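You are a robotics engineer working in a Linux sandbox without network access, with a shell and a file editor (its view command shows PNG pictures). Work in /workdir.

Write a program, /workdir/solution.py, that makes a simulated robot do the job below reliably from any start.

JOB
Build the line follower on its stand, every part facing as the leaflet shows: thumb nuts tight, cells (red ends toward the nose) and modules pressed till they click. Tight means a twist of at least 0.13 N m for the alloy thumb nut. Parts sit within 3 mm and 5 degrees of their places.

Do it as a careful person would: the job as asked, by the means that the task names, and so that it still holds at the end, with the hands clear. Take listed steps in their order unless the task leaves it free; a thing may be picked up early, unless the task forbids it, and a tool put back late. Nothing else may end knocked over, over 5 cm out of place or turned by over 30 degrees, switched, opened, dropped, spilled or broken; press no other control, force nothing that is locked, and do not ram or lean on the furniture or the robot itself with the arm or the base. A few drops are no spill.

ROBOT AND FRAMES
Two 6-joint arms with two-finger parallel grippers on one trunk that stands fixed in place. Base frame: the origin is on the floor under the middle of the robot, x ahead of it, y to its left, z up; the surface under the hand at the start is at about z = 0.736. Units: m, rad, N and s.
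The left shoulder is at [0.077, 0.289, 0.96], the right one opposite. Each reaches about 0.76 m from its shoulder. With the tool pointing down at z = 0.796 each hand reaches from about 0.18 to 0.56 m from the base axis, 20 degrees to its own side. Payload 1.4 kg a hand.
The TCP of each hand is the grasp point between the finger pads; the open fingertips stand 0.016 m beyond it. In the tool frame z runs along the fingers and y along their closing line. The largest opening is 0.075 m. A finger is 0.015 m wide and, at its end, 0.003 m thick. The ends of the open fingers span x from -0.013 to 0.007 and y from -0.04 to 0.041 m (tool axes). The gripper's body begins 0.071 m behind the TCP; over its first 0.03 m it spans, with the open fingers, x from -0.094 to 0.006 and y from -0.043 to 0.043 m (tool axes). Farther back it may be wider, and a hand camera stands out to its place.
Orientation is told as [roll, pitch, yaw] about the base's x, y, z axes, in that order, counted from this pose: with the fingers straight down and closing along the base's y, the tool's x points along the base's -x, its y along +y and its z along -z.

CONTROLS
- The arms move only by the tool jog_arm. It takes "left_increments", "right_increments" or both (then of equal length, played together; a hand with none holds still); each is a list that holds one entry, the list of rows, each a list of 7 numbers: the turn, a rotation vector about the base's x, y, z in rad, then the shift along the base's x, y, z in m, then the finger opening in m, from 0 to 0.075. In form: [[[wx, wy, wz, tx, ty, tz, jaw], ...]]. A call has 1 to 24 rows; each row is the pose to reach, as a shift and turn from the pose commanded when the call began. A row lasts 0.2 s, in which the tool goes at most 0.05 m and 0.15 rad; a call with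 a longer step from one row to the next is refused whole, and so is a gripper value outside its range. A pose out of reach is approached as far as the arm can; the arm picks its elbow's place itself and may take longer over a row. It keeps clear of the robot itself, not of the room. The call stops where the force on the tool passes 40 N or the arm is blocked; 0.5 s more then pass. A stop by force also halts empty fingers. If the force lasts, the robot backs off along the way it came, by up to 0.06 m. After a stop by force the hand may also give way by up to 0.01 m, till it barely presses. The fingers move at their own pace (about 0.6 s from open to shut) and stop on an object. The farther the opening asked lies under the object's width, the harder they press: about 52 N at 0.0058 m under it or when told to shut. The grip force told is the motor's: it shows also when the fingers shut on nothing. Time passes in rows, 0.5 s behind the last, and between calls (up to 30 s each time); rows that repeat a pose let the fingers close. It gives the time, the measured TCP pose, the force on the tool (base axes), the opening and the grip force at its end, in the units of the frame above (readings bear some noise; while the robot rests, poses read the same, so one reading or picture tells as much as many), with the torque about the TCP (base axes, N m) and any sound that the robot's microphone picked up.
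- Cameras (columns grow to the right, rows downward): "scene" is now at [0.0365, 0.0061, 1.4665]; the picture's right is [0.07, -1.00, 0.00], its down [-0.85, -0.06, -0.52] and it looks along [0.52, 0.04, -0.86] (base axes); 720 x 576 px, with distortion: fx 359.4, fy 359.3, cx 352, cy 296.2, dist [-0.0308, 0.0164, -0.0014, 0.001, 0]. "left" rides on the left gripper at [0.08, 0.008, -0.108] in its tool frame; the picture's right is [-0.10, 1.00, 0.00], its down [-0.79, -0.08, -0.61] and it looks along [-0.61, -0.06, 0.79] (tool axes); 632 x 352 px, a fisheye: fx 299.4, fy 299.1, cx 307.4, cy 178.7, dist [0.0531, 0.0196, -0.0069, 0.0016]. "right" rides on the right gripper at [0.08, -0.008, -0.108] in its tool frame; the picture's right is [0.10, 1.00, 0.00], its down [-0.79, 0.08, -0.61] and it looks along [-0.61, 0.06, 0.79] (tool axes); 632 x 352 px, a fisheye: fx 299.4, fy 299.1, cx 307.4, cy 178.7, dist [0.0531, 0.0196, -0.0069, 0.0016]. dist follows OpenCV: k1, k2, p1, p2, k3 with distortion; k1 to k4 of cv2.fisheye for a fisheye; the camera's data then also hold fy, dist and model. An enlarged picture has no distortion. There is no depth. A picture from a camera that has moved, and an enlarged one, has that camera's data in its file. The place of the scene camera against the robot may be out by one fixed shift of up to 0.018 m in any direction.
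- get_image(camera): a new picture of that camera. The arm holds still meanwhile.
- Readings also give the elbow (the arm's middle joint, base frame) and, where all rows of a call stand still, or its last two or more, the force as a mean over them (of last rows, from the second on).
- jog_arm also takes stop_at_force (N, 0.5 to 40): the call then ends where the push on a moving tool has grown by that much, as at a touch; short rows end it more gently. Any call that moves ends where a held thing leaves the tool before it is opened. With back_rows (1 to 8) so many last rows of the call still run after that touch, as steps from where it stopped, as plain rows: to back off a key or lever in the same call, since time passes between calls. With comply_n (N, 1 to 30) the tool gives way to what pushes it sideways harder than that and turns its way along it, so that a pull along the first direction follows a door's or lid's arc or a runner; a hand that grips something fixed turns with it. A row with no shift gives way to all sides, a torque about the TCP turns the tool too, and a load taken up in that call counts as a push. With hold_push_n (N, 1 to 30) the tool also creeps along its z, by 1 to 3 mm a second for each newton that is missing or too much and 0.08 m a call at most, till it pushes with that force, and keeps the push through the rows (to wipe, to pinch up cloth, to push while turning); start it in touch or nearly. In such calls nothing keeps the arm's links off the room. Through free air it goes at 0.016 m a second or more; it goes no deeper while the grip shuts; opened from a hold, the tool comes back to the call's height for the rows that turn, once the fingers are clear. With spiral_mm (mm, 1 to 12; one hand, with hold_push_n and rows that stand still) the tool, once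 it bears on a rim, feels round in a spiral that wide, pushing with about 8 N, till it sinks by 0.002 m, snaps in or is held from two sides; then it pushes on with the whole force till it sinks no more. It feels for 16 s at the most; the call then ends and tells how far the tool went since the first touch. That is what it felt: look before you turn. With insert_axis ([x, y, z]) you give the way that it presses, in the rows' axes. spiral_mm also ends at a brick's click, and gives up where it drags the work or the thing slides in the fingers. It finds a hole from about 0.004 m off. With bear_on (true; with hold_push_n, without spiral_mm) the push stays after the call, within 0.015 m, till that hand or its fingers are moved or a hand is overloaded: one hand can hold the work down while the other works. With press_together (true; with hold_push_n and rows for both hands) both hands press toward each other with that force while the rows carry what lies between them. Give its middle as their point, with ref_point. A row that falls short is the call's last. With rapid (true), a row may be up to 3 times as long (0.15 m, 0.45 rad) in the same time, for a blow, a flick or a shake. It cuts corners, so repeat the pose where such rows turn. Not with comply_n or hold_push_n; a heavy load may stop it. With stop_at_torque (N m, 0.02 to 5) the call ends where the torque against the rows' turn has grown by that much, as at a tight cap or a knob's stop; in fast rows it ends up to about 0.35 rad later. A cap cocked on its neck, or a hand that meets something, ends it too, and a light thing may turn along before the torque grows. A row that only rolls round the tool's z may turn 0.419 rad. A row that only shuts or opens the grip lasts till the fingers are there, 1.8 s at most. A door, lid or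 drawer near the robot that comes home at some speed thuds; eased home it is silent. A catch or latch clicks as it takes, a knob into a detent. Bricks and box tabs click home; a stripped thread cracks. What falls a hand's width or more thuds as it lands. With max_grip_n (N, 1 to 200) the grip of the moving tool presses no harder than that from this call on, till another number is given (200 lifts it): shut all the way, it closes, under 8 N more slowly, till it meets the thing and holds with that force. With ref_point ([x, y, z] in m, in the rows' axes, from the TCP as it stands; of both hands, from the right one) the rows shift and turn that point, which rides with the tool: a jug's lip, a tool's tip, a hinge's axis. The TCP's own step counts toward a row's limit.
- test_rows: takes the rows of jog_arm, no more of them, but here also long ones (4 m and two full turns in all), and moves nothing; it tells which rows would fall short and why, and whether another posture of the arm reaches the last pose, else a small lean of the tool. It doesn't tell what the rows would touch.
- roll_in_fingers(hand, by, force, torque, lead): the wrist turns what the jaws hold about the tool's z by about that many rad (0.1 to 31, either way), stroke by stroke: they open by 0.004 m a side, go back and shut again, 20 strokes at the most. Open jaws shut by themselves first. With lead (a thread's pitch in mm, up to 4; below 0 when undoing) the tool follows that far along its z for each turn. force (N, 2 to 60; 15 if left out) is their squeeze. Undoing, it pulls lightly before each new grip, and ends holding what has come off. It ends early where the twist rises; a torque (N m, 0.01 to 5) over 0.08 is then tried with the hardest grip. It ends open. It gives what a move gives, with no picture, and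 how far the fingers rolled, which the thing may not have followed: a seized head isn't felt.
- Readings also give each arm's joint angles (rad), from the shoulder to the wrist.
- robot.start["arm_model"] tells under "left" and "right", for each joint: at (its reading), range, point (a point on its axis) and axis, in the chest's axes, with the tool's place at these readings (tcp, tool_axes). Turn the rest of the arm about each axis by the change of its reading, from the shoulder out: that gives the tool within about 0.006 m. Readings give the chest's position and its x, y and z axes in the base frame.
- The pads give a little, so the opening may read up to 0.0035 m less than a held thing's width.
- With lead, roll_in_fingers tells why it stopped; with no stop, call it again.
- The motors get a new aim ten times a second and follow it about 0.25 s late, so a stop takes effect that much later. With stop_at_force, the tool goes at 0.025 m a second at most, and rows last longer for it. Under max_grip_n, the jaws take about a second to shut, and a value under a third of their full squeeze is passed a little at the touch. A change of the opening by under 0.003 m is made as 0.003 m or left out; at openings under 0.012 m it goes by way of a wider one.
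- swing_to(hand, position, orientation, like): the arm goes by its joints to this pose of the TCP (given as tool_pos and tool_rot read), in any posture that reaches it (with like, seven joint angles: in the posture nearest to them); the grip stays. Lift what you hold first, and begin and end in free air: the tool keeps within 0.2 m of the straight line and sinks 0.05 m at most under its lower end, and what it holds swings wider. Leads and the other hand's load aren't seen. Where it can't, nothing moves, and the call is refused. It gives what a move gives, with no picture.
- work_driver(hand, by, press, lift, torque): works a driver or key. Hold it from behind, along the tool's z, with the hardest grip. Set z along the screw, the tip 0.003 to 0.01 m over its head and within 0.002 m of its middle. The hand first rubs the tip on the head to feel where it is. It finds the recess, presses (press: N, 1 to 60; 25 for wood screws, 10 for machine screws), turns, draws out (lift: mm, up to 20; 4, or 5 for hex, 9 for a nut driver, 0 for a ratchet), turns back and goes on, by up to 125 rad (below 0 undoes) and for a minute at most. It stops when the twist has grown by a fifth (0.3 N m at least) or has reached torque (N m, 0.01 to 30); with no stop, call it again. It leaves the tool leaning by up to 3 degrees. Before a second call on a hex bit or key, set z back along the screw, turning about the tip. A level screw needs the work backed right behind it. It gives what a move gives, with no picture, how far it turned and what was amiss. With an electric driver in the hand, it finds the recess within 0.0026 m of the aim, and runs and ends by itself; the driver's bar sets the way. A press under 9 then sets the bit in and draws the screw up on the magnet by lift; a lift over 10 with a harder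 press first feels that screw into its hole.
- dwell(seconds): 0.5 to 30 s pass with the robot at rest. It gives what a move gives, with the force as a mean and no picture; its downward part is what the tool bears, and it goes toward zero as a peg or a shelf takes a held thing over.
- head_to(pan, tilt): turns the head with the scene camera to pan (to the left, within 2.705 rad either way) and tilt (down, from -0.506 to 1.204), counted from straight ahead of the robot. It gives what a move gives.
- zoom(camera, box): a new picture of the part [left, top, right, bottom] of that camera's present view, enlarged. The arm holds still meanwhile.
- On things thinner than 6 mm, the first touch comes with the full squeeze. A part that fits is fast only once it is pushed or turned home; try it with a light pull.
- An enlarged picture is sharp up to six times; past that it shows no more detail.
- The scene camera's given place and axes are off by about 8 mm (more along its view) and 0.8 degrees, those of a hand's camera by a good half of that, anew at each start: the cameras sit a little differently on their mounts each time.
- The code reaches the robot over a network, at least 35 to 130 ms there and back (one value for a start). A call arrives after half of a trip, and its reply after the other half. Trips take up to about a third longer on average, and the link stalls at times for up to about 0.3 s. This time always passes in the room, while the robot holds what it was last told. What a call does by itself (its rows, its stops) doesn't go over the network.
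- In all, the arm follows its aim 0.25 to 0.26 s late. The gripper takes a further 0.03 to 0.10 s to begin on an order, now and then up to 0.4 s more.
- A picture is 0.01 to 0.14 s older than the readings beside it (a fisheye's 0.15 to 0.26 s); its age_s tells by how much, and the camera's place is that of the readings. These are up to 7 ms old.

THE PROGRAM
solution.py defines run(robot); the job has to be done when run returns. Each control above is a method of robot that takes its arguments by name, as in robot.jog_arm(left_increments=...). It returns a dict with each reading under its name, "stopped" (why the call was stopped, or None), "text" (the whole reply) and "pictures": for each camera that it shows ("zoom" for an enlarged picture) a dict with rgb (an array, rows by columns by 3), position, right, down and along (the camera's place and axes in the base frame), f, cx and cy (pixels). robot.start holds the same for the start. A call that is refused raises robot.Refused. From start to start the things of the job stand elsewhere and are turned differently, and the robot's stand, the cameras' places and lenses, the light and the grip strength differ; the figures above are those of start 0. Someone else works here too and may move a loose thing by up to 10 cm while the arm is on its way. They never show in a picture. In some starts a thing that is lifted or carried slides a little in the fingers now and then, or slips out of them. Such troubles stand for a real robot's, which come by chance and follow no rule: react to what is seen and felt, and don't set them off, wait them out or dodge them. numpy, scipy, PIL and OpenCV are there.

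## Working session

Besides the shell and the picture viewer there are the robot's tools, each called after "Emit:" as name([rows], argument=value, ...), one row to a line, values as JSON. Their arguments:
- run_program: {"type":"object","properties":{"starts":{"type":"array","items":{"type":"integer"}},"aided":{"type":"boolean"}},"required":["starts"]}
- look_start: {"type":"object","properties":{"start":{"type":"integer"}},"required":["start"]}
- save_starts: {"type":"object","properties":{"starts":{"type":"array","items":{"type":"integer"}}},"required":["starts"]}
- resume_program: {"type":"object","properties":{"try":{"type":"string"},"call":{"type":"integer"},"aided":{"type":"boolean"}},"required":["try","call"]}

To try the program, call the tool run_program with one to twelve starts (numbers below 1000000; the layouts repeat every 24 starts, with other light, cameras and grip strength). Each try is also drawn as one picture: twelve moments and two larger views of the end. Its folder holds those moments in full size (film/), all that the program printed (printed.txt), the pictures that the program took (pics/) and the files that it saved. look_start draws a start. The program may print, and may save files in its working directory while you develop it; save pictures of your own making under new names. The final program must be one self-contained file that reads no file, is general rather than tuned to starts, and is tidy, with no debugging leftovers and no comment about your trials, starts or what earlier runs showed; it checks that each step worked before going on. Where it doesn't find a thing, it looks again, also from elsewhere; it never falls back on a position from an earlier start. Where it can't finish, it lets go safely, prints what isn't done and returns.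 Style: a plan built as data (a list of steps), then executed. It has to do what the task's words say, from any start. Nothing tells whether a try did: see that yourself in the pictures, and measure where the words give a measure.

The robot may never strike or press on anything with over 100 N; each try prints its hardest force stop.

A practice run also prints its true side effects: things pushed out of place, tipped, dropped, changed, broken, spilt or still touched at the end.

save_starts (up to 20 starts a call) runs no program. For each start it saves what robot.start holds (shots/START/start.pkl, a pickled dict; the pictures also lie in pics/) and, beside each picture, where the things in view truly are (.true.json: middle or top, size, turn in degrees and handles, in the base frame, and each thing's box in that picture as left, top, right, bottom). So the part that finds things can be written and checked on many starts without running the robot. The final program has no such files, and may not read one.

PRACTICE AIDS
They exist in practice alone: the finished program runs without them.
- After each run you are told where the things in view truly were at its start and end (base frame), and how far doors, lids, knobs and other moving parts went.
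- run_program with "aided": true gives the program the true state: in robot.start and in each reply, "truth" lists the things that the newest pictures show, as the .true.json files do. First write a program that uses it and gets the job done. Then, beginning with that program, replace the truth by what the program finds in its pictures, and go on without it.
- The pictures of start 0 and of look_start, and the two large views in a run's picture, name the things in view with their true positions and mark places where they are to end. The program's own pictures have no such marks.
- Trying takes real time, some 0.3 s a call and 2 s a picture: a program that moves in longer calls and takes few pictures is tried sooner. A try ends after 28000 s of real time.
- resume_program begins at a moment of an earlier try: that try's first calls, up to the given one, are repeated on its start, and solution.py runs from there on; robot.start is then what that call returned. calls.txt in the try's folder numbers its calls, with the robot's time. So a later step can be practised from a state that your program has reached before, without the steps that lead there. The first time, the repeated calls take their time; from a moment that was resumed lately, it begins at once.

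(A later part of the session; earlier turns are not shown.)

```bash
cd /workdir/dev; cat src/n_plan.py src/k_handle.py
```

```text
# ----------------------------------------------------------------------------
# The plan, in the order of the leaflet, and its execution
# ----------------------------------------------------------------------------


@dataclass(frozen=True)
class Step:
    """A part, its seat (mm and degrees) on the chassis or on an earlier step's part, the gates on its way,
    how it is made fast, and the earlier steps whose parts it clamps."""
    name: str
    kind: str
    base: "Step | None"
    seat: tuple
    gates: tuple
    fastening: str = "none"
    clamps: tuple = ()


NEAR_BED, FAR_BED = ((Gate(26, (2, 1.5), (2, 2, 2), (0, 3 * side), beyond=0),
                      Gate(7.5, (0.8, 0.5), (1, 3, 1), (0, -0.4 * side), beyond=0, wall=(0, -side))) for side in SIDES)
BAR_POSTS = (Gate(17.2, (0.6, 0.6), (1.5, 1.5, 1.5), beyond=1), Gate(6, (0.6, 1), (1.5, 1.5, 1.5), beyond=1))
STUD = (Gate(6.5, (0.55, 0.55), (2, 2, 3)),)
CELL_HOLDER = (Gate(15, (0.6, 1.5), (4, 1.5, 1.5), (-0.7, 0)),
               Gate(9.4, (0.4, 0.9), (4, 1, 1), (0.2, 0), 0.8, benefit=0.7))
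TWO_STUDS = (Gate(14, (0.7, 0.7), (1.5, 0.8, 0.45)),)
SOCKET = (Gate(4, (0.45, 0.7), (1.2, 1.2, 1.2), through=0.7, benefit=0.25, lowest=0.3),)

DECK = Step("upper deck", "deck", None, (12, 0, 54, 0), TWO_STUDS)
DRIVE = (
    Step("near drive unit", "drive unit", None, (114, -8.4, 36.5, 0), NEAR_BED),
    Step("far drive unit", "drive unit", None, (114, 8.4, 36.5, 180), FAR_BED),
    Step("clamp bar", "clamp bar", None, (114, 0, 48.8, 0), BAR_POSTS),
)
PLAN = [
    *DRIVE,
    Step("nut on the clamp bar", "thumb nut", None, (114, 0, 54.8, 0), STUD, "screw", DRIVE),
    Step("far cell", "cell", None, (12.25, 17.5, 35, 0), CELL_HOLDER, "click"),
    Step("near cell", "cell", None, (12.25, -17.5, 35, 0), CELL_HOLDER, "click"),
    DECK,
    Step("front nut on the deck", "thumb nut", None, (-48, 0, 57, 0), STUD, "screw", (DECK,)),
    Step("rear nut on the deck", "thumb nut", None, (72, 0, 57, 0), STUD, "screw", (DECK,)),
    Step("buzzer", "buzzer", DECK, (-31, 0, 5.5, 0), SOCKET, "click"),
    Step("driver", "driver", DECK, (-2, 0, 5.5, 0), SOCKET, "click"),
    Step("controller", "controller", DECK, (29, 0, 5.5, 0), SOCKET, "click"),
    Step("range sensor", "range sensor", None, (-78.1, 0, 26.5, 0), SOCKET, "click"),
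    Step("far line sensor", "line sensor", None, (-114.1, 29, 26.5, 0), SOCKET, "click"),
    Step("near line sensor", "line sensor", None, (-114.1, -29, 26.5, 0), SOCKET, "click"),
]
TRIES = 12


def fitted_in(shop, step):
    return next((part for part in shop.parts if part.fitted == step.name), None)


def seat_of(shop, step):
    seat = frame(rot_z(step.seat[3] * DEG), np.array(step.seat[:3]) * MM)
    if step.base is None:
        return seat
    base = fitted_in(shop, step.base)
    return (base.pose if base else seat_of(shop, step.base)) @ seat


def bring_forward(shop):
    """Parts that the growing robot would put out of reach are first laid in front of it."""
    for part in [part for part in shop.parts if not part.on_rest and part.middle[1] > 0]:
        last = max(k for k, step in enumerate(PLAN) if step.kind == part.kind)
        now, later = (Journey(shop, part, seat_of(shop, PLAN[last])) for _ in range(2))
        later.terrain = Terrain([(SOLIDS[step.kind], seat_of(shop, step)) for step in PLAN[:last]], now.terrain)
        if abs(part.middle[0]) < 0.22 and not later.any_start().cost < now.any_start().cost + 1:
            hand = pick_up(shop, now)
            pose, _, opening = now.next_stop(hand, aside=True)
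            put_down(shop, hand, pose, opening)


def fetch(shop, step, seat):
    """Take up a part for a seat, with stops for a new grip if need be.

    A nut is always stood upright first, as only then is it known how deep it sits in the fingers.
    Gives the hand, the part's pose in the seat and how far the fingers may open there.
    """
    journey = min((Journey(shop, part, seat) for part in shop.parts if part.kind == step.kind and not part.fitted),
                  key=lambda journey: (not journey.part.in_the_way, journey.best_start().cost), default=None)
    if journey is None:
        raise Trouble(f"no {step.kind} is to be found")
    for _ in range(6):
        hand = pick_up(shop, journey)
        pose, arrived, opening = journey.next_stop(hand, step.kind == "thumb nut" and journey.part.pose[2, 2] < 0.9)
        if arrived:
            return hand, pose, opening
        put_down(shop, hand, pose, opening)
    raise Trouble(f"the {step.kind} cannot be turned the right way up")


def sits(shop, hand, part, pose):
    """Whether a part is seen in its seat, from where the hand is or else from two other places."""
    cameras = []
    for turn in range(3):
        hand = shop.go_and_see(part.middle, 0.5, cameras) if turn else hand
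        cameras.append(hand.camera[:3, 3])
        if locate(shop, hand, part, [pose, part.pose, *overturned(part.kind, pose)], pose):
            level = nearest_likeness(part.kind, pose, part.pose)
            miss = twist_of(part.pose @ inverse(level), part.middle)
            if norm(miss[3:]) < 2.8 * MM and norm(miss[:3]) < 4.8 * DEG:
                part.pose = motion(miss * [0, 0, 1, 1, 1, 0], part.middle) @ level
                return True
    return False


def screw_down(shop, step, nut, seat):
    """Tighten a nut, and see anew how the clamped parts sit, as they may have shifted within their play."""
    hand = Spanner(shop, nut, seat).tighten()
    if not sits(shop, hand, nut, nearest_likeness(nut.kind, seat, nut.pose)):
        raise Trouble("the thumb nut is not all the way down")
    shop.go_and_see(np.mean([fitted_in(shop, clamped).middle for clamped in step.clamps], axis=0), 0)
    for clamped in step.clamps:
        part = fitted_in(shop, clamped)
        if not sits(shop, shop.working, part, nearest_likeness(part.kind, seat_of(shop, clamped), part.pose)):
            print(f"The {clamped.name} is clamped, but is not seen to sit right.")


def carry_out(shop, step):
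    """Bring a part to its seat, make it fast and see that it sits."""
    seat, part = seat_of(shop, step), fitted_in(shop, step)
    if part is None:
        hand, pose, opening = fetch(shop, step, seat)
        checkpoint('held', shop)  #D
        hand.held.thread = THREAD * (step.fastening == "screw")
        pose = shift(z=hand.held.thread) @ pose
        insert(shop, hand, pose, step.gates)
        if step.fastening == "click":
            press_home(shop, hand, pose, step.gates)
        else:
            bed_down(shop, hand, pose, step.gates)
        part = let_go(shop, hand, opening)
        part.on_chassis = True
        withdraw(hand)
        if step.fastening == "click" and not hand.clicks:
            hand = press_from_above(shop, part, pose)
        if not sits(shop, hand, part, pose):
            if step.fastening != "click":
                raise Trouble(f"the {step.kind} does not sit right")
            print(f"The {step.name} has clicked, but is not seen to sit right.")
            part.pose = pose
        part.fitted = step.name
    if step.fastening == "screw":
        screw_down(shop, step, part, seat)


def recover(shop):
    """After a trouble, get both hands empty and clear."""
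    for hand in shop.hands:
        if hand.held and hand.empty:
            lose(shop, hand.give_up())
        elif hand.held:
            pose, _, opening = Journey(shop, hand.held, hand.load).next_stop(hand, aside=True)
            put_down(shop, hand, pose, opening)
        elif hand.gap > hand.jaw + 0.002:
            hand.grip(min(hand.gap + 0.008, OPEN))
        way = shop.way_up(hand, hand.q, shop.terrain())[1:]
        if way and hand is shop.working:
            hand.follow(way)


def attempt(shop, action):
    """Try an action again and again, with things put in order after each trouble; gives the last trouble if all fail.

    A hand that was held up has learnt a false friction, which is forgotten, and it shuns that pose from then on.
    """
    trouble, frictions = None, {hand: hand.friction.values for hand in shop.hands}
    for _ in range(TRIES):
        try:
            if trouble:
                recover(shop)
                search(shop)
            return action(shop)
        except (Trouble, shop.robot.Refused, ValueError, IndexError, cv2.error) as error:
            say('TROUBLE', error if isinstance(error, Trouble) else traceback.format_exc()[-700:], show=True)  #D
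            trouble, hand = error.with_traceback(None), shop.working
            if hand:
                hand.friction.values, hand.mishaps = frictions[hand], (*hand.mishaps, hand.pose)
    return trouble


def learn_mounts(shop):
    for hand in shop.hands:
        hand.learn_mount()


def find_parts(shop):
    search(shop, [(hand, np.array([-x * hand.side, y, 0])) for hand in shop.hands[::-1]
                  for x, y in ((0.12, -0.08), (0.38, -0.12), (0.25, 0.07))])


def stand_clear(shop):
    recover(shop)
    for hand in sorted(shop.hands, key=lambda hand: hand is not shop.working):
        shop.travel(hand, shop.folded(hand))


def run(robot):
    try:
        shop, steps = Workshop(robot), list(PLAN)
    except (Trouble, robot.Refused) as trouble:
        print(f"Nothing is done, because {trouble}.")
        return
    trouble = attempt(shop, learn_mounts) or attempt(shop, find_parts)
    checkpoint('ready', shop)  #D
    if not trouble:
        attempt(shop, bring_forward)
    while steps and not trouble:
        say('=== STEP', len(PLAN) - len(steps), steps[0].name)  #D
        trouble = attempt(shop, partial(carry_out, step=steps[0]))
        checkpoint(f'after{len(PLAN) - len(steps)}', shop)  #D
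        steps = steps if trouble else steps[1:]
    if steps:
        print(f"Stopped because {trouble}. Not done: {', '.join(step.name for step in steps)}.")
    if attempt(shop, stand_clear):
        print("Not done: the hands could not be drawn back.")
# ----------------------------------------------------------------------------
# Picking up and putting down
# ----------------------------------------------------------------------------

HOVER = 0.03
PROD = 0.004
RAKING = 0.04
TIP = np.array([0, 0, 0.014])


def backed(tool, distance):
    """A pose of the tool, drawn back in the plane of its fingers and as steeply as may be."""
    closing = tool[:3, 1]
    return shift(*(distance * unit(UP - closing * closing[2]))) @ tool


def nearest_likeness(kind, pose, reference):
    """Of the poses in which a part looks the same, the one that is turned least from another."""
    likenesses = pose @ SYMMETRIES[kind]
    return likenesses[np.argmax(np.sum(likenesses[:, :3, :3] * reference[:3, :3], axis=(1, 2)))]


def see_held(shop, hand, view):
    """Find how a part sits in the fingers, where it may have slid or turned; false if it ought to show and does not."""
    tool, solid = view.pose @ inverse(hand.mount), hand.held.solid
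    others = shop.landmarks() + shop.clutter() + [(gripper(hand.gap), tool)]
    axes, pivot = np.kron(np.eye(2), tool[:3, :3]), apply(tool, np.array([0, 0, 0.012]))

    def fitted(expected, start, spread, reaches):
        prior = axes @ stiffness(np.array([1, 3 * spread, 1]) * DEG,
                                 np.array([1.5 * spread, 0.5, 0.4 * spread]) * MM) @ axes.T
        fit = fit_edges([view], [(solid, expected)], others, pivot, 4 * prior, reaches, start @ inverse(expected), 4)
        return fit, fit.motion @ expected

    fit, pose = fitted(tool @ hand.first_hold, tool @ hand.hold, 1, (16, 8, 4, 3))
    if fit.match < min(0.6, hand.match - 0.1):
        guesses = []
        for angle in np.array([0, -10, 10, -22, 22, -36, 36]) * DEG:
            turned = turn_about(rot(tool[:3, 1] * angle), pivot) @ tool @ hand.hold
            for score, turn in search_shift(view, [(solid, turned)], others, 0.1 * view.f):
                guesses.append((score * (1 - 0.4 * abs(angle)), shift(*(apply(turn, pivot) - pivot)) @ turned))
        starts = [guess for _, guess in sorted(guesses, key=lambda guess: -guess[0])[:3]]
        ray = unit(pivot - view.pose[:3, 3])
        starts = [shift(*(depth * MM * ray)) @ start for start in starts for depth in (0, 7, -7)]
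        slid = max([(fit, pose)] + [fitted(start, start, 5, (14, 7, 4, 3)) for start in starts],
                   key=lambda item: item[0].worth)
        say('  slide search', fit.match, fit.worth, slid[0].match, slid[0].worth, fmt(axes.T @ twist_of(slid[1] @ inverse(pose), pivot)))  #D
        if slid[0].match > max(0.3, fit.match + 0.1):
            fit, pose = slid
            hand.first_hold = inverse(tool) @ pose
    say('  held', fit.match, fmt(axes.T @ twist_of(pose @ inverse(tool @ hand.hold), pivot)))  #D
    if fit.match > 0.3:
        hand.hold, hand.match = inverse(tool) @ pose, fit.match
    snap('held', view, shop.landmarks() + hand.bodies(tool), shop.clutter())  #D
    return not 0 < fit.match <= 0.3


def view_of_held(shop, hand, width=0.0):
    return shop.look(hand, apply(hand.load, hand.held.solid.middle), max(width, 0.13, hand.held.solid.span + 0.03))


def inspect(shop, hand, width=0.0):
    """Look at a held part and at what is round it, and once more closely if it does not show."""
    if not any(see_held(shop, hand, view_of_held(shop, hand, size)) for size in (width, 0)):
        raise Trouble(f"the {hand.held.kind} does not show in the fingers")


def close_on(shop, part, start):
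    """From above a part, bring the fingers round it and shut them.

    Fingers that will not go quite low enough have met the bench, and are in truth no higher than they should be.
    """
    hand, grip, width = start.hand, start.grip, start.width
    tool, friction = part.pose @ grip, hand.friction.values
    hand.approach(tool)
    say('  at grip', fmt(difference(hand.pose, tool)))  #D
    hand.settle(tool, apply(tool, TIP), np.diag(1 / np.r_[[min(0.03, 0.5 * MM / width)] * 3, MM, MM, 0.8 * MM]), 6)
    miss = difference(hand.pose, tool)[3:]
    say('  settled', fmt(difference(hand.pose, tool)), hand.force)  #D
    if norm(miss) > 0.004:
        raise Trouble(f"the fingers do not get round the {part.kind}")
    if miss[2] > 1.5 * MM:
        tool, hand.friction.values = shift(z=miss[2] - 0.5 * MM) @ tool, friction
    hand.grip(width - 0.005 if width > 0.012 else 0, 0)
    say('  gripped', hand.gap / MM, 'of', width / MM, hand.reply[hand.hand + '_grasp_force'])  #D
    if not width - 0.0042 < hand.gap < width + 0.001 + 0.02 * abs(start.skew):
        raise Trouble(f"the fingers have missed the {part.kind}")
    in_plane = difference(inverse(hand.pose) @ tool, np.eye(4)) * [0, 1, 0, 1, 0, 1]
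    hand.hold = hand.first_hold = moved(np.eye(4), in_plane) @ inverse(grip)
    hand.held, hand.width, hand.weight, hand.match = part, width, WEIGHTS.get(part.kind, 0.0), 1.0
    part.on_rest = part.on_chassis = False
    shop.parts.remove(part)


def rake_strokes(shop, journey):
    """The ways to set the fingertips behind a part and draw it along: each one's cost, hand, first pose and way."""
    part, terrain, support = journey.part, shop.terrain(), shop.support(journey.part)
    homeward = unit(np.array([np.clip(part.middle[0], -0.3, 0.3), -0.15, 0.01]) - part.middle)
    outline, fingers = apply(part.pose, outer_points(part.kind)), opened(np.vstack([FINGERTIPS, FINGER_ROOTS]), PROD)
    turns = np.array([rot_z(azimuth) @ rot_y(lean * DEG) @ rot_z(roll) @ TOOL_DOWN
                      for azimuth in np.arange(24) * np.pi / 12
                      for lean in (8, 25, 40, 50, 57) for roll in np.arange(12) * np.pi / 6])
    soles = np.c_[turns[:, :2, 2] * 0.015, apply(frame(turns), opened(FINGERTIPS, PROD))[..., 2].min(1)]
    for way, share in itertools.product(COMPASS, (0.35, 0.65)):
        drops = support.clearance(outline + np.outer(np.linspace(0.2, 1, 9) * RAKING, way)[:, None], 2)
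        if drops.min() < -2 * MM or not (within_reach(part.middle + RAKING * way) or way @ homeward > 0):
            continue
        later = copy.copy(journey)
        later.part = Part(part.kind, shift(*RAKING * way) @ part.pose)
        worth = min(later.any_start().cost, 30 - 10 * way @ homeward) + drops.max() / MM + 8 * share
        tools = frame(turns, np.r_[part.middle[:2],
                                   np.interp(share, (0, 1), (outline[:, 2].min(), outline[:, 2].max()))] - soles)
        for _ in range(int(part.solid.span / 0.004) + 12):
            tools[terrain.clearance(apply(tools, fingers), 3) < 0, :3, 3] -= 2 * MM * way
        stroke = np.array([shift(*step) @ tools for step in (HOVER * UP, 0 * way, RAKING / 2 * way, RAKING * way)])
        clear = ((terrain.clearance(apply(tools, fingers), 3) >= 0)
                 & (journey.terrain.clearance(apply(stroke, fingers), 3).min(0) >= 0)
                 & (terrain.clearance(apply(stroke, HAND_BODY), 7).min(0) > 0.004))
        for hand in shop.hands:
            q = hand.calibration.rough_joints(stroke)
            effort = strain(q).max(0)
            possible = clear & (effort < 1) & (plinth_clearance(hand, q).min(0) > 0)
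            costs = worth + 3 * effort + 3 * turns[:, 2, 2] - 2 * np.abs(turns[:, :, 1] @ way)
            costs = np.where(possible, costs, np.inf)
            if possible.any():
                yield costs.min(), hand, tools[costs.argmin()], way


def rake(shop, journey):
    """Draw a part that cannot be gripped to where it can."""
    part, expected = journey.part, journey.part.middle
    stroke = None if part.on_rest else min(rake_strokes(shop, journey), key=lambda stroke: stroke[0], default=None)
    if stroke is None:
        check_on(shop, shop.go_and_see(part.middle, 0.4, [hand.camera[:3, 3] for hand in shop.hands]), part)
        raise Trouble(f"there is no way to grip the {part.kind}")
    _, hand, tool, way = stroke
    say('rake', part.kind, stroke[0], hand.hand, way, 'along', tool[:3, 2], 'closing', tool[:3, 1], (apply(tool, np.array([0, 0, .015])) - part.middle) / MM)  #D
    hand.jaw = PROD
    shop.travel(hand, hand.joints(shift(z=HOVER) @ tool))
    check_on(shop, hand, part)
    if norm(part.middle - expected) < 0.005:
        tool = shift(*(part.middle - expected)) @ tool
        hand.approach(tool)
        hand.settle(tool, apply(tool, TIP), np.diag(1 / np.repeat([0.05, 1.5 * MM], 3)))
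        say('  behind', fmt(difference(hand.pose, tool)), hand.force)  #D
        hand.follow(hand.line(shift(*(RAKING + 0.004) * way) @ tool, 0.004))
        say('  raked', fmt(difference(hand.pose, tool)), hand.force)  #D
        part.pose = lying(part.kind, part.pose[:3, :3], part.middle + RAKING * way, shop.support(part))
        hand.follow(hand.line(shift(*(HOVER * UP - 0.008 * way)) @ hand.pose, 0.008))


def pick_up(shop, journey):
    """Take the part of a journey from where it lies; gives the hand that holds it."""
    part = journey.part
    for _ in range(4):
        start, expected = journey.start(), part.pose
        if not np.isfinite(start.cost):
            rake(shop, journey)
            continue
        hand, skew = start.hand, inverse(expected) @ turn_about(rot_z(start.skew), part.middle) @ expected
        grip, hand.jaw = skew @ start.grip, start.opening
        shop.travel(hand, hand.joints(backed(expected @ grip, HOVER)))
        check_on(shop, hand, part)
        part.pose = nearest_likeness(part.kind, part.pose, expected)
        change = difference(part.pose @ grip, expected @ grip)
        say('  found off by', fmt(change))  #D
        if norm(change[3:]) < 0.005 and norm(change[:3]) < 9 * DEG:
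            part.pose = part.pose @ skew
            close_on(shop, part, start)
            hand.follow(hand.line(backed(hand.pose, HOVER), 0.011))
            inspect(shop, hand)
            return hand
    raise Trouble(f"the {part.kind} is never where it was seen")


def let_go(shop, hand, opening):
    """Open the fingers, so that the part belongs to the bench again."""
    part = hand.give_up()
    shop.parts.append(part)
    hand.grip(opening)
    return part


def withdraw(hand):
    hand.follow(hand.line(backed(hand.pose, 0.024), 0.009))


def put_down(shop, hand, pose, opening):
    kind, terrain = hand.held.kind, shop.support()
    shop.travel(hand, hand.joints(shift(z=0.02) @ pose @ inverse(hand.hold)))
    if not see_held(shop, hand, view_of_held(shop, hand, 0.3)):
        see_held(shop, hand, view_of_held(shop, hand))
    tool = pose @ inverse(hand.hold)
    fingers = apply(tool, opened(FINGERTIPS, [hand.width, opening]).reshape(-1, 3))
    tool = shift(z=max(0.0, -terrain.clearance(fingers))) @ tool
    hand.approach(tool)
    say('  put down', fmt(difference(hand.load, pose)), hand.force)  #D
    part = let_go(shop, hand, opening)
    part.pose = lying(kind, settled(kind, pose[:3, :3]), part.middle, terrain)
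    withdraw(hand)
```

```bash
cd /workdir/dev; cat src/f_eye.py src/h_world.py
```

```text
# ----------------------------------------------------------------------------
# Finding the board, and a hand with its camera
# ----------------------------------------------------------------------------

BOARD_HEIGHT = 0.75
SETTLING = 0.4


def fit_board(picture):
    """The pose of the board in the base frame, from a picture of the scene camera, and how well it fits."""
    camera = camera_pose(picture)
    ahead = frame(rot_z(-90 * DEG), (0.52, 0, BOARD_HEIGHT))
    view = View(picture, inverse(ahead) @ camera)
    bodies = [(BENCH, np.eye(4)), (CHASSIS, np.eye(4))] + [(SOLIDS[kind], pose) for kind, pose in RESTS]
    pixels = view.project(np.mgrid[-0.5:0.5:45j, -0.2:0.38:26j, 0:0:1j].reshape(3, -1).T)
    depth, colour, owner, _ = trace(view, bodies, pixels)
    points = apply(view.pose, view.rays(pixels) * depth[:, None])[owner >= 0]
    emphasis = np.array([0.35, 1, 1], np.float32)
    expected = tones(colour[owner >= 0] ** 2, 110) * emphasis
    expected -= expected.mean(0)
    image = tones(view.smooth(view.f / 200), view.level) * emphasis

    def agreement(placed):
        at = view.project(placed).astype(np.float32)
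        shown = view.inside(at)[..., None]
        seen = cv2.remap(image, at, None, cv2.INTER_NEAREST)
        seen = (seen - np.sum(seen * shown, axis=1, keepdims=True) / (shown.sum(1, keepdims=True) + 1)) * shown
        return np.sum(seen * expected, axis=(1, 2)) / np.sqrt(np.sum(seen ** 2, axis=(1, 2)) + 1e-6)

    guesses, places = [], np.mgrid[-0.3:0.3:41j, -0.15:0.15:21j, 0:0:1j].reshape(3, -1).T
    for yaw in np.arange(-30, 31, 2.5) * DEG:
        score = np.concatenate([agreement(points @ rot_z(yaw).T + row[:, None]) for row in np.split(places, 41)])
        guesses.append((score.max(), frame(rot_z(yaw), places[score.argmax()])))
    prior = stiffness(np.array([1, 1, 5]) * DEG, 0.02)
    fits = []
    for _, guess in sorted(guesses, key=lambda item: -item[0])[:3]:
        fit = fit_edges([view], shifted(bodies, guess), [], guess[:3, 3], prior,
                        (0.03 * view.f, 0.015 * view.f, 5, 3))
        fits.append((fit.match, ahead @ fit.motion @ guess))
    match, board = max(fits, key=lambda item: item[0])
    return frame(rot_z(np.arctan2(board[1, 0], board[0, 0])), (*board[:2, 3], BOARD_HEIGHT)), match


def find_board(robot):
    """Look for the board with the scene camera, and if it does not show well, again with the head turned."""
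    height, width, _ = robot.start["pictures"]["scene"]["rgb"].shape
    fits = []
    for pan in (None, 0.0, 0.3, -0.3):
        if pan is not None:
            robot.head_to(pan=pan, tilt=0.95)
            time.sleep(SETTLING)
        fits.append(fit_board(robot.zoom(camera="scene", box=[0, 0, width, height])["pictures"]["zoom"]))
        board, match = max(fits, key=lambda item: item[1])
        say('board', match, '')  #D
        if match > 0.42:
            break
    if match < 0.3:
        raise Trouble("the board with the kit is not to be seen")
    return board


def fit_fingers(view, opening, prior):
    """Correct the pose of a view, given in the tool's frame, by the fingers that it shows."""
    fingers, scale, fits = gripper(opening), view.f / 500, []
    for nearer in (0, 7, -7, 14, -14):
        start = shift(*(-nearer * MM * view.pose[:3, 2]))
        for _, turn in search_shift(view, [(fingers, start)], [], 50 * scale, count=2):
            fits.append(fit_edges([view], [(fingers, np.eye(4))], [], view.pose[:3, 3], prior,
                                  (24 * scale, 16 * scale, 8 * scale, 4, 3), turn @ start, spacing=4))
        if max(fit.match for fit in fits) > 0.75:
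            break
    return max(fits, key=lambda fit: fit.match)


class Hand(Arm):
    """An arm with its camera, with what it holds and with the poses in which it came to grief."""

    def __init__(self, robot, hand, board):
        super().__init__(robot, hand, board)
        lens = robot.start["pictures"][hand]
        self.focal = np.array([[lens["f"], 0, lens["cx"]], [0, lens["fy"], lens["cy"]], [0, 0, 1]])
        self.distortion = np.array(lens["dist"], float)
        self.frame_size = np.array(lens["rgb"].shape[1::-1])
        self.told_mount = inverse(read_pose(robot.start, hand)) @ camera_pose(lens)
        self.mount = self.told_mount
        self.held, self.width, self.match = None, 0.0, 1.0
        self.hold = self.first_hold = np.eye(4)
        self.mishaps = ()

    @property
    def load(self):
        """The pose of the held part."""
        return self.pose @ self.hold

    @property
    def empty(self):
        return self.gap < self.width - 0.0055

    def give_up(self):
        """The part that was held, with its last pose."""
        part, self.held, self.weight = self.held, None, 0.0
        part.pose = self.load
        return part

    def send(self, aims, jaws=None, **options):
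        reply = super().send(aims, jaws, **options)
        if self.held and self.empty:
            raise Trouble(f"the {self.held.kind} slipped out of the fingers")
        return reply

    @property
    def camera(self):
        return self.pose @ self.mount

    def picture(self, direction, half):
        """An enlarged picture round a direction of the camera, with this half of its angle."""
        rays = np.array([[direction[:2] / max(direction[2], 0.02), (np.tan(half), 0)]])
        middle, side = cv2.fisheye.distortPoints(rays, self.focal, self.distortion)[0]
        reach = (side[0] - self.focal[0, 2], 10)
        box = np.clip([middle - reach, middle + reach], [(0, 0), (40, 20)], self.frame_size - [(40, 20), (0, 0)])
        if not self.rested:
            time.sleep(SETTLING)
            self.rested = True
        reply = self.robot.zoom(camera=self.hand, box=box.ravel().tolist())
        keep(self, reply)  #D
        picture = reply["pictures"]["zoom"]
        self.listen(reply)
        self.take_pose(camera_pose(picture) @ inverse(self.told_mount))
        return picture

    def view(self, point, width):
        """A view of at least this width round a point."""
        direction = apply(inverse(self.camera), point)
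        beyond = max(0.0, np.arctan2(abs(direction[1]), direction[2]) - 0.52)
        half = np.clip(beyond + np.arctan(width / 2 / norm(direction)), 0.2, 0.92)
        return View(self.picture(direction, half), self.camera)

    def bodies(self, tool=None):
        tool = self.pose if tool is None else tool
        return [(gripper(self.gap), tool)] + ([(self.held.solid, tool @ self.hold)] if self.held else [])

    def learn_mount(self):
        """Find where the camera sits on the hand from pictures of the fingers."""
        prior, self.calibration.sightings = stiffness(0.7 * DEG, 5 * MM), []
        for opening, half in ((OPEN, 0.5), (0.02, 0.38)):
            if abs(self.gap - opening) > 0.002:
                self.grip(opening)
            picture = self.picture(apply(inverse(self.mount), np.array([0, 0, -0.008])), half)
            fit = fit_fingers(View(picture, self.mount), self.gap, prior)
            if fit.match < 0.55:
                raise Trouble(f"the {self.hand} camera does not show its fingers")
            self.mount, prior = inverse(fit.motion) @ self.mount, fit.certainty / 4

    def orient(self, view, landmarks, others, trust):
        """Correct a view's pose, and the arm's calibration, by things whose places are known.

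        The points of an edge err together, so however many they are, they count as a few.
        """
        pivot, doubt = self.pose[:3, 3], self.calibration.doubt(self.q)
        before = self.pose  #D
        spread = np.sqrt(np.diag(doubt))
        reach = view.f * (norm(spread[:3]) + norm(spread[3:]) / view.pose[2, 3])
        prior = np.linalg.inv(4 * doubt)

        def fitted(start, first):
            return fit_edges([view], landmarks, shifted(others, start) + self.bodies(), pivot, prior,
                             (first, 0.45 * first, 4, 3)[int(first < 12):], start, spacing=8)

        fits = [fitted(np.eye(4), np.clip(1.5 * reach, 10, 24))]
        if reach > 14 or fits[0].match < 0.55:
            variances, turns = np.linalg.eigh(doubt[:3, :3])
            steps = (doubt[:, :3] @ turns / np.sqrt(variances)).T[1:]
            rolls, guesses = np.linspace(-0.12, 0.12, 7) if reach > 0.05 * view.f else (-0.02, 0, 0.02), []
            for counts in itertools.product(*[range(-2, 3) if norm(step[:3]) > 0.03 else [0] for step in steps]):
                start = motion(counts @ steps, pivot)
                found = search_shift(view, shifted(landmarks, start), shifted(others, start) + self.bodies(),
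                                     np.clip(3 * reach, 40, 80), rolls, count=3)
                guesses += [(score, turn @ start) for score, turn in found]
            fits += [fitted(guess, 20) for _, guess in sorted(guesses, key=lambda guess: -guess[0])[:4]]
        fit = max(fits, key=lambda fit: fit.match)
        view.oriented = fit.match > 0.45 and fit.support > (12 if reach < 0.05 * view.f else 120)
        if view.oriented:
            view.pose = inverse(fit.motion) @ view.pose
            others = others + self.bodies(view.pose @ inverse(self.mount))
            fit = fit_edges([view], landmarks, others, pivot, prior / 4, (3,), spacing=6)
            scatter = (4 + fit.support / 15) * np.linalg.inv(fit.certainty)
            seen = twist_of(inverse(fit.motion) @ view.pose @ inverse(self.camera), pivot)
            view.pose = motion(doubt @ np.linalg.solve(doubt + scatter / trust, seen), pivot) @ self.camera
            self.calibration.learn(self.q, view.pose @ inverse(self.mount), scatter)
        say('  look', fit.match, int(fit.support), fmt(difference(self.pose, before)))  #D
# ----------------------------------------------------------------------------
# What is known of the bench, and getting about above it
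# ----------------------------------------------------------------------------

FOLDED = np.array([0.3, -0.5, 0.2, 1.4, 0, 0])
STRAY_HEIGHT = 0.02
CLOSE_DISTANCE = 0.19


@dataclass(eq=False)
class Part:
    kind: str
    pose: np.ndarray
    fitted: str = ""
    on_rest: bool = False
    on_chassis: bool = False
    thread: float = 0.0
    match: float = 1.0

    @property
    def solid(self):
        return SOLIDS[self.kind]

    @property
    def body(self):
        return self.solid, self.pose

    @property
    def middle(self):
        return apply(self.pose, self.solid.middle)

    @property
    def in_the_way(self):
        """Whether it has been left on the chassis or has fallen onto it."""
        return self.middle[2] > STRAY_HEIGHT and not (self.fitted or self.on_rest)


class Workshop:
    """The two hands and the parts that lie about or are fitted; a held part belongs to its hand."""

    def __init__(self, robot):
        self.robot, board = robot, find_board(robot)
        self.hands = [Hand(robot, name, board) for name in ("left", "right")]
        self.fixtures = [(BENCH, np.eye(4)), (CHASSIS, np.eye(4))]
        self.room = [(WALLS, np.eye(4)), (PLINTH, inverse(board))]
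        self.bench = Terrain(self.fixtures)
        self.ground = Terrain(self.room, self.bench)
        self.parts = [Part(kind, pose, on_rest=True) for kind, pose in RESTS]
        self.lost = [Part(kind, None) for kind in LOOSE]
        self.working, self.hunches = None, []
        globals()['SHOP'] = self  #D

    def landmarks(self, without=None):
        return self.fixtures + [part.body
                                for part in self.parts if (part.fitted or part.on_rest) and part is not without]

    def clutter(self, without=None):
        return [part.body for part in self.parts if not (part.fitted or part.on_rest) and part is not without]

    def look(self, hand, point, width, without=None):
        """A view round a point, with its camera's pose corrected by the landmarks in it.

        The chassis has some play on its stand, so close views of it leave the bench out and count for more.
        """
        view, landmarks = hand.view(point, width), self.landmarks(without)
        close = int(width < 0.21
                    and np.all(np.abs(point - CHASSIS.middle) < CHASSIS.high - CHASSIS.middle + [0, 0, 0.03]))
        others = landmarks[:close] + self.clutter(without) + self.room + ([without.body] if without else [])
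        hand.orient(view, landmarks[close:], others, 8 if close else 1)
        if not hand.held: snap('look', view, self.landmarks(), self.clutter() + hand.bodies())  #D
        return view

    def terrain(self, without=None):
        """What a hand has to keep clear of."""
        return Terrain([part.body for part in self.parts if part is not without], self.ground)

    def support(self, without=None):
        """What a part can lie on: the same, less the margins along the walls and the plinth."""
        return Terrain([part.body for part in self.parts if part is not without], self.bench)

    def other(self, hand):
        return self.hands[hand is self.hands[0]]

    def folded(self, hand):
        return FOLDED * [hand.side, 1, 1, 1, 1, 1]

    def headroom(self, hand, q, terrain):
        """How far a hand, its load and its arm stay from everything, with margins fit for travel."""
        calibration, other = hand.calibration, self.other(hand)
        tool, spine = calibration.modelled(q), arm_spine(calibration, q)
        points = [opened(FINGERTIPS[::3], hand.jaw), opened(FINGER_ROOTS[::3], hand.jaw), HAND_BODY[::2]]
        if hand.held:
            points.append(apply(hand.hold, skin(hand.held.solid, 0.015)))
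        points = apply(tool, np.vstack(points))
        theirs = np.vstack([arm_spine(other.calibration, other.q),
                            apply(other.pose, [[0, 0, -0.02], [0.08, 0, -0.11]])])
        ours = np.concatenate([spine, points[..., ::12, :]], axis=-2)
        apart = np.linalg.norm(ours[..., None, :] - theirs, axis=-1).min((-1, -2)) - 0.11
        return np.minimum.reduce([terrain.clearance(points, 14), points[..., 2].min(-1) - STRAY_HEIGHT, apart,
                                  terrain.clearance(spine, ARM_RADIUS + 10) - ARM_RADIUS * MM])

    def way_up(self, hand, q, terrain):
        """Joint angles, from these straight up until the hand is above its surroundings."""
        pose = hand.calibration.pose(q)
        path = np.array([q] + [hand.joints(shift(z=0.015 * k) @ pose) for k in range(1, 7)])
        possible = np.all((path > JOINT_LOW - [0, 0, 0.1, 0, 0, 0]) & (path < JOINT_HIGH), axis=1)
        path = path[:1 + np.cumprod(possible[1:]).sum()]
        clear = np.minimum(self.headroom(hand, path, terrain), 0.008)
        return list(path[:1 + np.argmax(clear - 1e-4 * np.arange(len(path)))])

    def route(self, hand, start, end, terrain):
        """The shortest clear one of many arched ways between two postures, as a function of the share gone."""
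        random, halfway = np.random.default_rng(0), (start + end) / 2
        lift = np.linalg.lstsq(jacobian(halfway, forward(halfway)[:3, 3])[3:, :4], UP, rcond=0.05)[0]
        bulges = [np.r_[lift * height, 0, 0] for height in np.arange(0, 0.2, 0.02)]
        bulges += [(self.folded(hand) - halfway) * random.random() * [0, 1, 1, 1, 1, 0]
                   + random.normal(0, 0.15, 6) for _ in range(200)]

        def way(bulge, shares):
            arch = np.sqrt(np.sin(np.pi * np.clip(shares, 0, 1))) * np.minimum(1, 8 * np.minimum(shares, 1 - shares))
            return start + np.outer(shares, end - start) + np.outer(arch, bulge)

        first, last = (self.headroom(hand, q, terrain) for q in (start, end))
        for bulge in sorted(bulges, key=norm):
            q = way(bulge, np.linspace(0, 1, 41))
            at = forward(q)[:, :3, 3]
            needed = np.minimum.reduce([first + 0.2 * np.linalg.norm(at - at[0], axis=1), np.full(len(q), 0.02),
                                        last + 0.2 * np.linalg.norm(at - at[-1], axis=1)]) - 0.003
            allowed = (np.all(q > np.minimum.reduce([JOINT_LOW, start, end]) - 1e-6)
                       and np.all(q < np.maximum.reduce([JOINT_HIGH, start, end]) + 1e-6))
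            if allowed and np.all(self.headroom(hand, q, terrain) > needed):
                return partial(way, bulge)
        raise Trouble(f"the {hand.hand} hand finds no clear way")

    def travel(self, hand, q):
        """Take a hand to a posture: up out of any nook, over, and down into the new one."""
        other = self.other(hand)
        if norm(other.q - self.folded(other)) > 0.3 and norm(q - self.folded(hand)) > 0.3:
            self.travel(other, self.folded(other))
        if self.working is not hand:
            self.working = hand
            hand.swing(hand.aim)
        terrain = self.terrain()
        near = difference(hand.calibration.pose(q), hand.pose)
        if norm(near[3:5]) < 0.004 and norm(near[:3]) < 0.06:
            path = hand.line(hand.calibration.pose(q), 0.012)
        else:
            up, down = self.way_up(hand, hand.q, terrain), self.way_up(hand, q, terrain)[::-1]
            way = self.route(hand, up[-1], down[0], terrain)
            shares = np.linspace(0, 1, 101)
            poses = forward(way(shares))
            steps = np.linalg.norm(difference(poses[1:], poses[:-1]).reshape(-1, 2, 3), axis=2) / [0.3, 0.06]
            gone = np.r_[0, np.cumsum(steps.max(1) + 1e-6)]
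            eased = (1 - np.cos(np.linspace(0, np.pi, int(1.3 * gone[-1]) + 4)[1:])) / 2
            path = [*up[1:], *way(np.interp(eased * gone[-1], gone, shares)), *down[len(down) == 1:]]
        reply = hand.follow(path, rapid=True)
        say('  travel', hand.hand, len(path), 'to', hand.pose[:3, 3] / MM, 'miss', fmt(difference(hand.pose, hand.calibration.pose(q))), reply['stopped'])  #D
        if reply["stopped"]:
            raise Trouble(f"the {hand.hand} hand was stopped on its way: {reply['stopped']}")

    def viewpoint(self, point, distance, hands, slant=0.0, shun=()):
        """A hand and a posture whose camera looks down on a point, from another side than the shunned places."""
        turns = np.array([rot_z(azimuth) @ rot_x(np.pi - tilt) @ rot_z(roll) @ rot_x(-0.42)
                          for azimuth in np.arange(12) * np.pi / 6 for tilt in np.radians([8, 20, 32, 44])
                          for roll in np.arange(12) * np.pi / 6])
        sights = turns @ rot_x(0.42)[:, 2]
        cameras = frame(turns, point - distance * sights)
        terrain, choices = self.terrain(), []
        for hand in hands:
            q = hand.calibration.rough_joints(cameras @ inverse(hand.mount))
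            cost = 3 * np.abs(np.arccos(-sights[:, 2]) - slant) + 0.15 * np.abs(q - hand.q).max(1) + strain(q)
            for place in shun:
                cost += 2 * np.exp(-np.sum((sights - unit(point - place)) ** 2, axis=1) / 0.4 ** 2)
            margin = 0.015 + 3 * np.sqrt(hand.calibration.doubt(hand.q)[5, 5])
            good = np.flatnonzero(strain(q) < 1)
            good = good[self.headroom(hand, q[good], terrain) > min(margin, 0.06)]
            choices += [(cost[k], hand, q[k]) for k in good]
        if not choices:
            raise Trouble("no camera can be brought to look there")
        return min(choices, key=lambda choice: choice[0])[1:]

    def go_and_see(self, point, slant, shun=()):
        """Bring a camera close over a point; gives its hand."""
        hand, q = self.viewpoint(point, CLOSE_DISTANCE, self.hands, slant, shun)
        self.travel(hand, q)
        return hand
```

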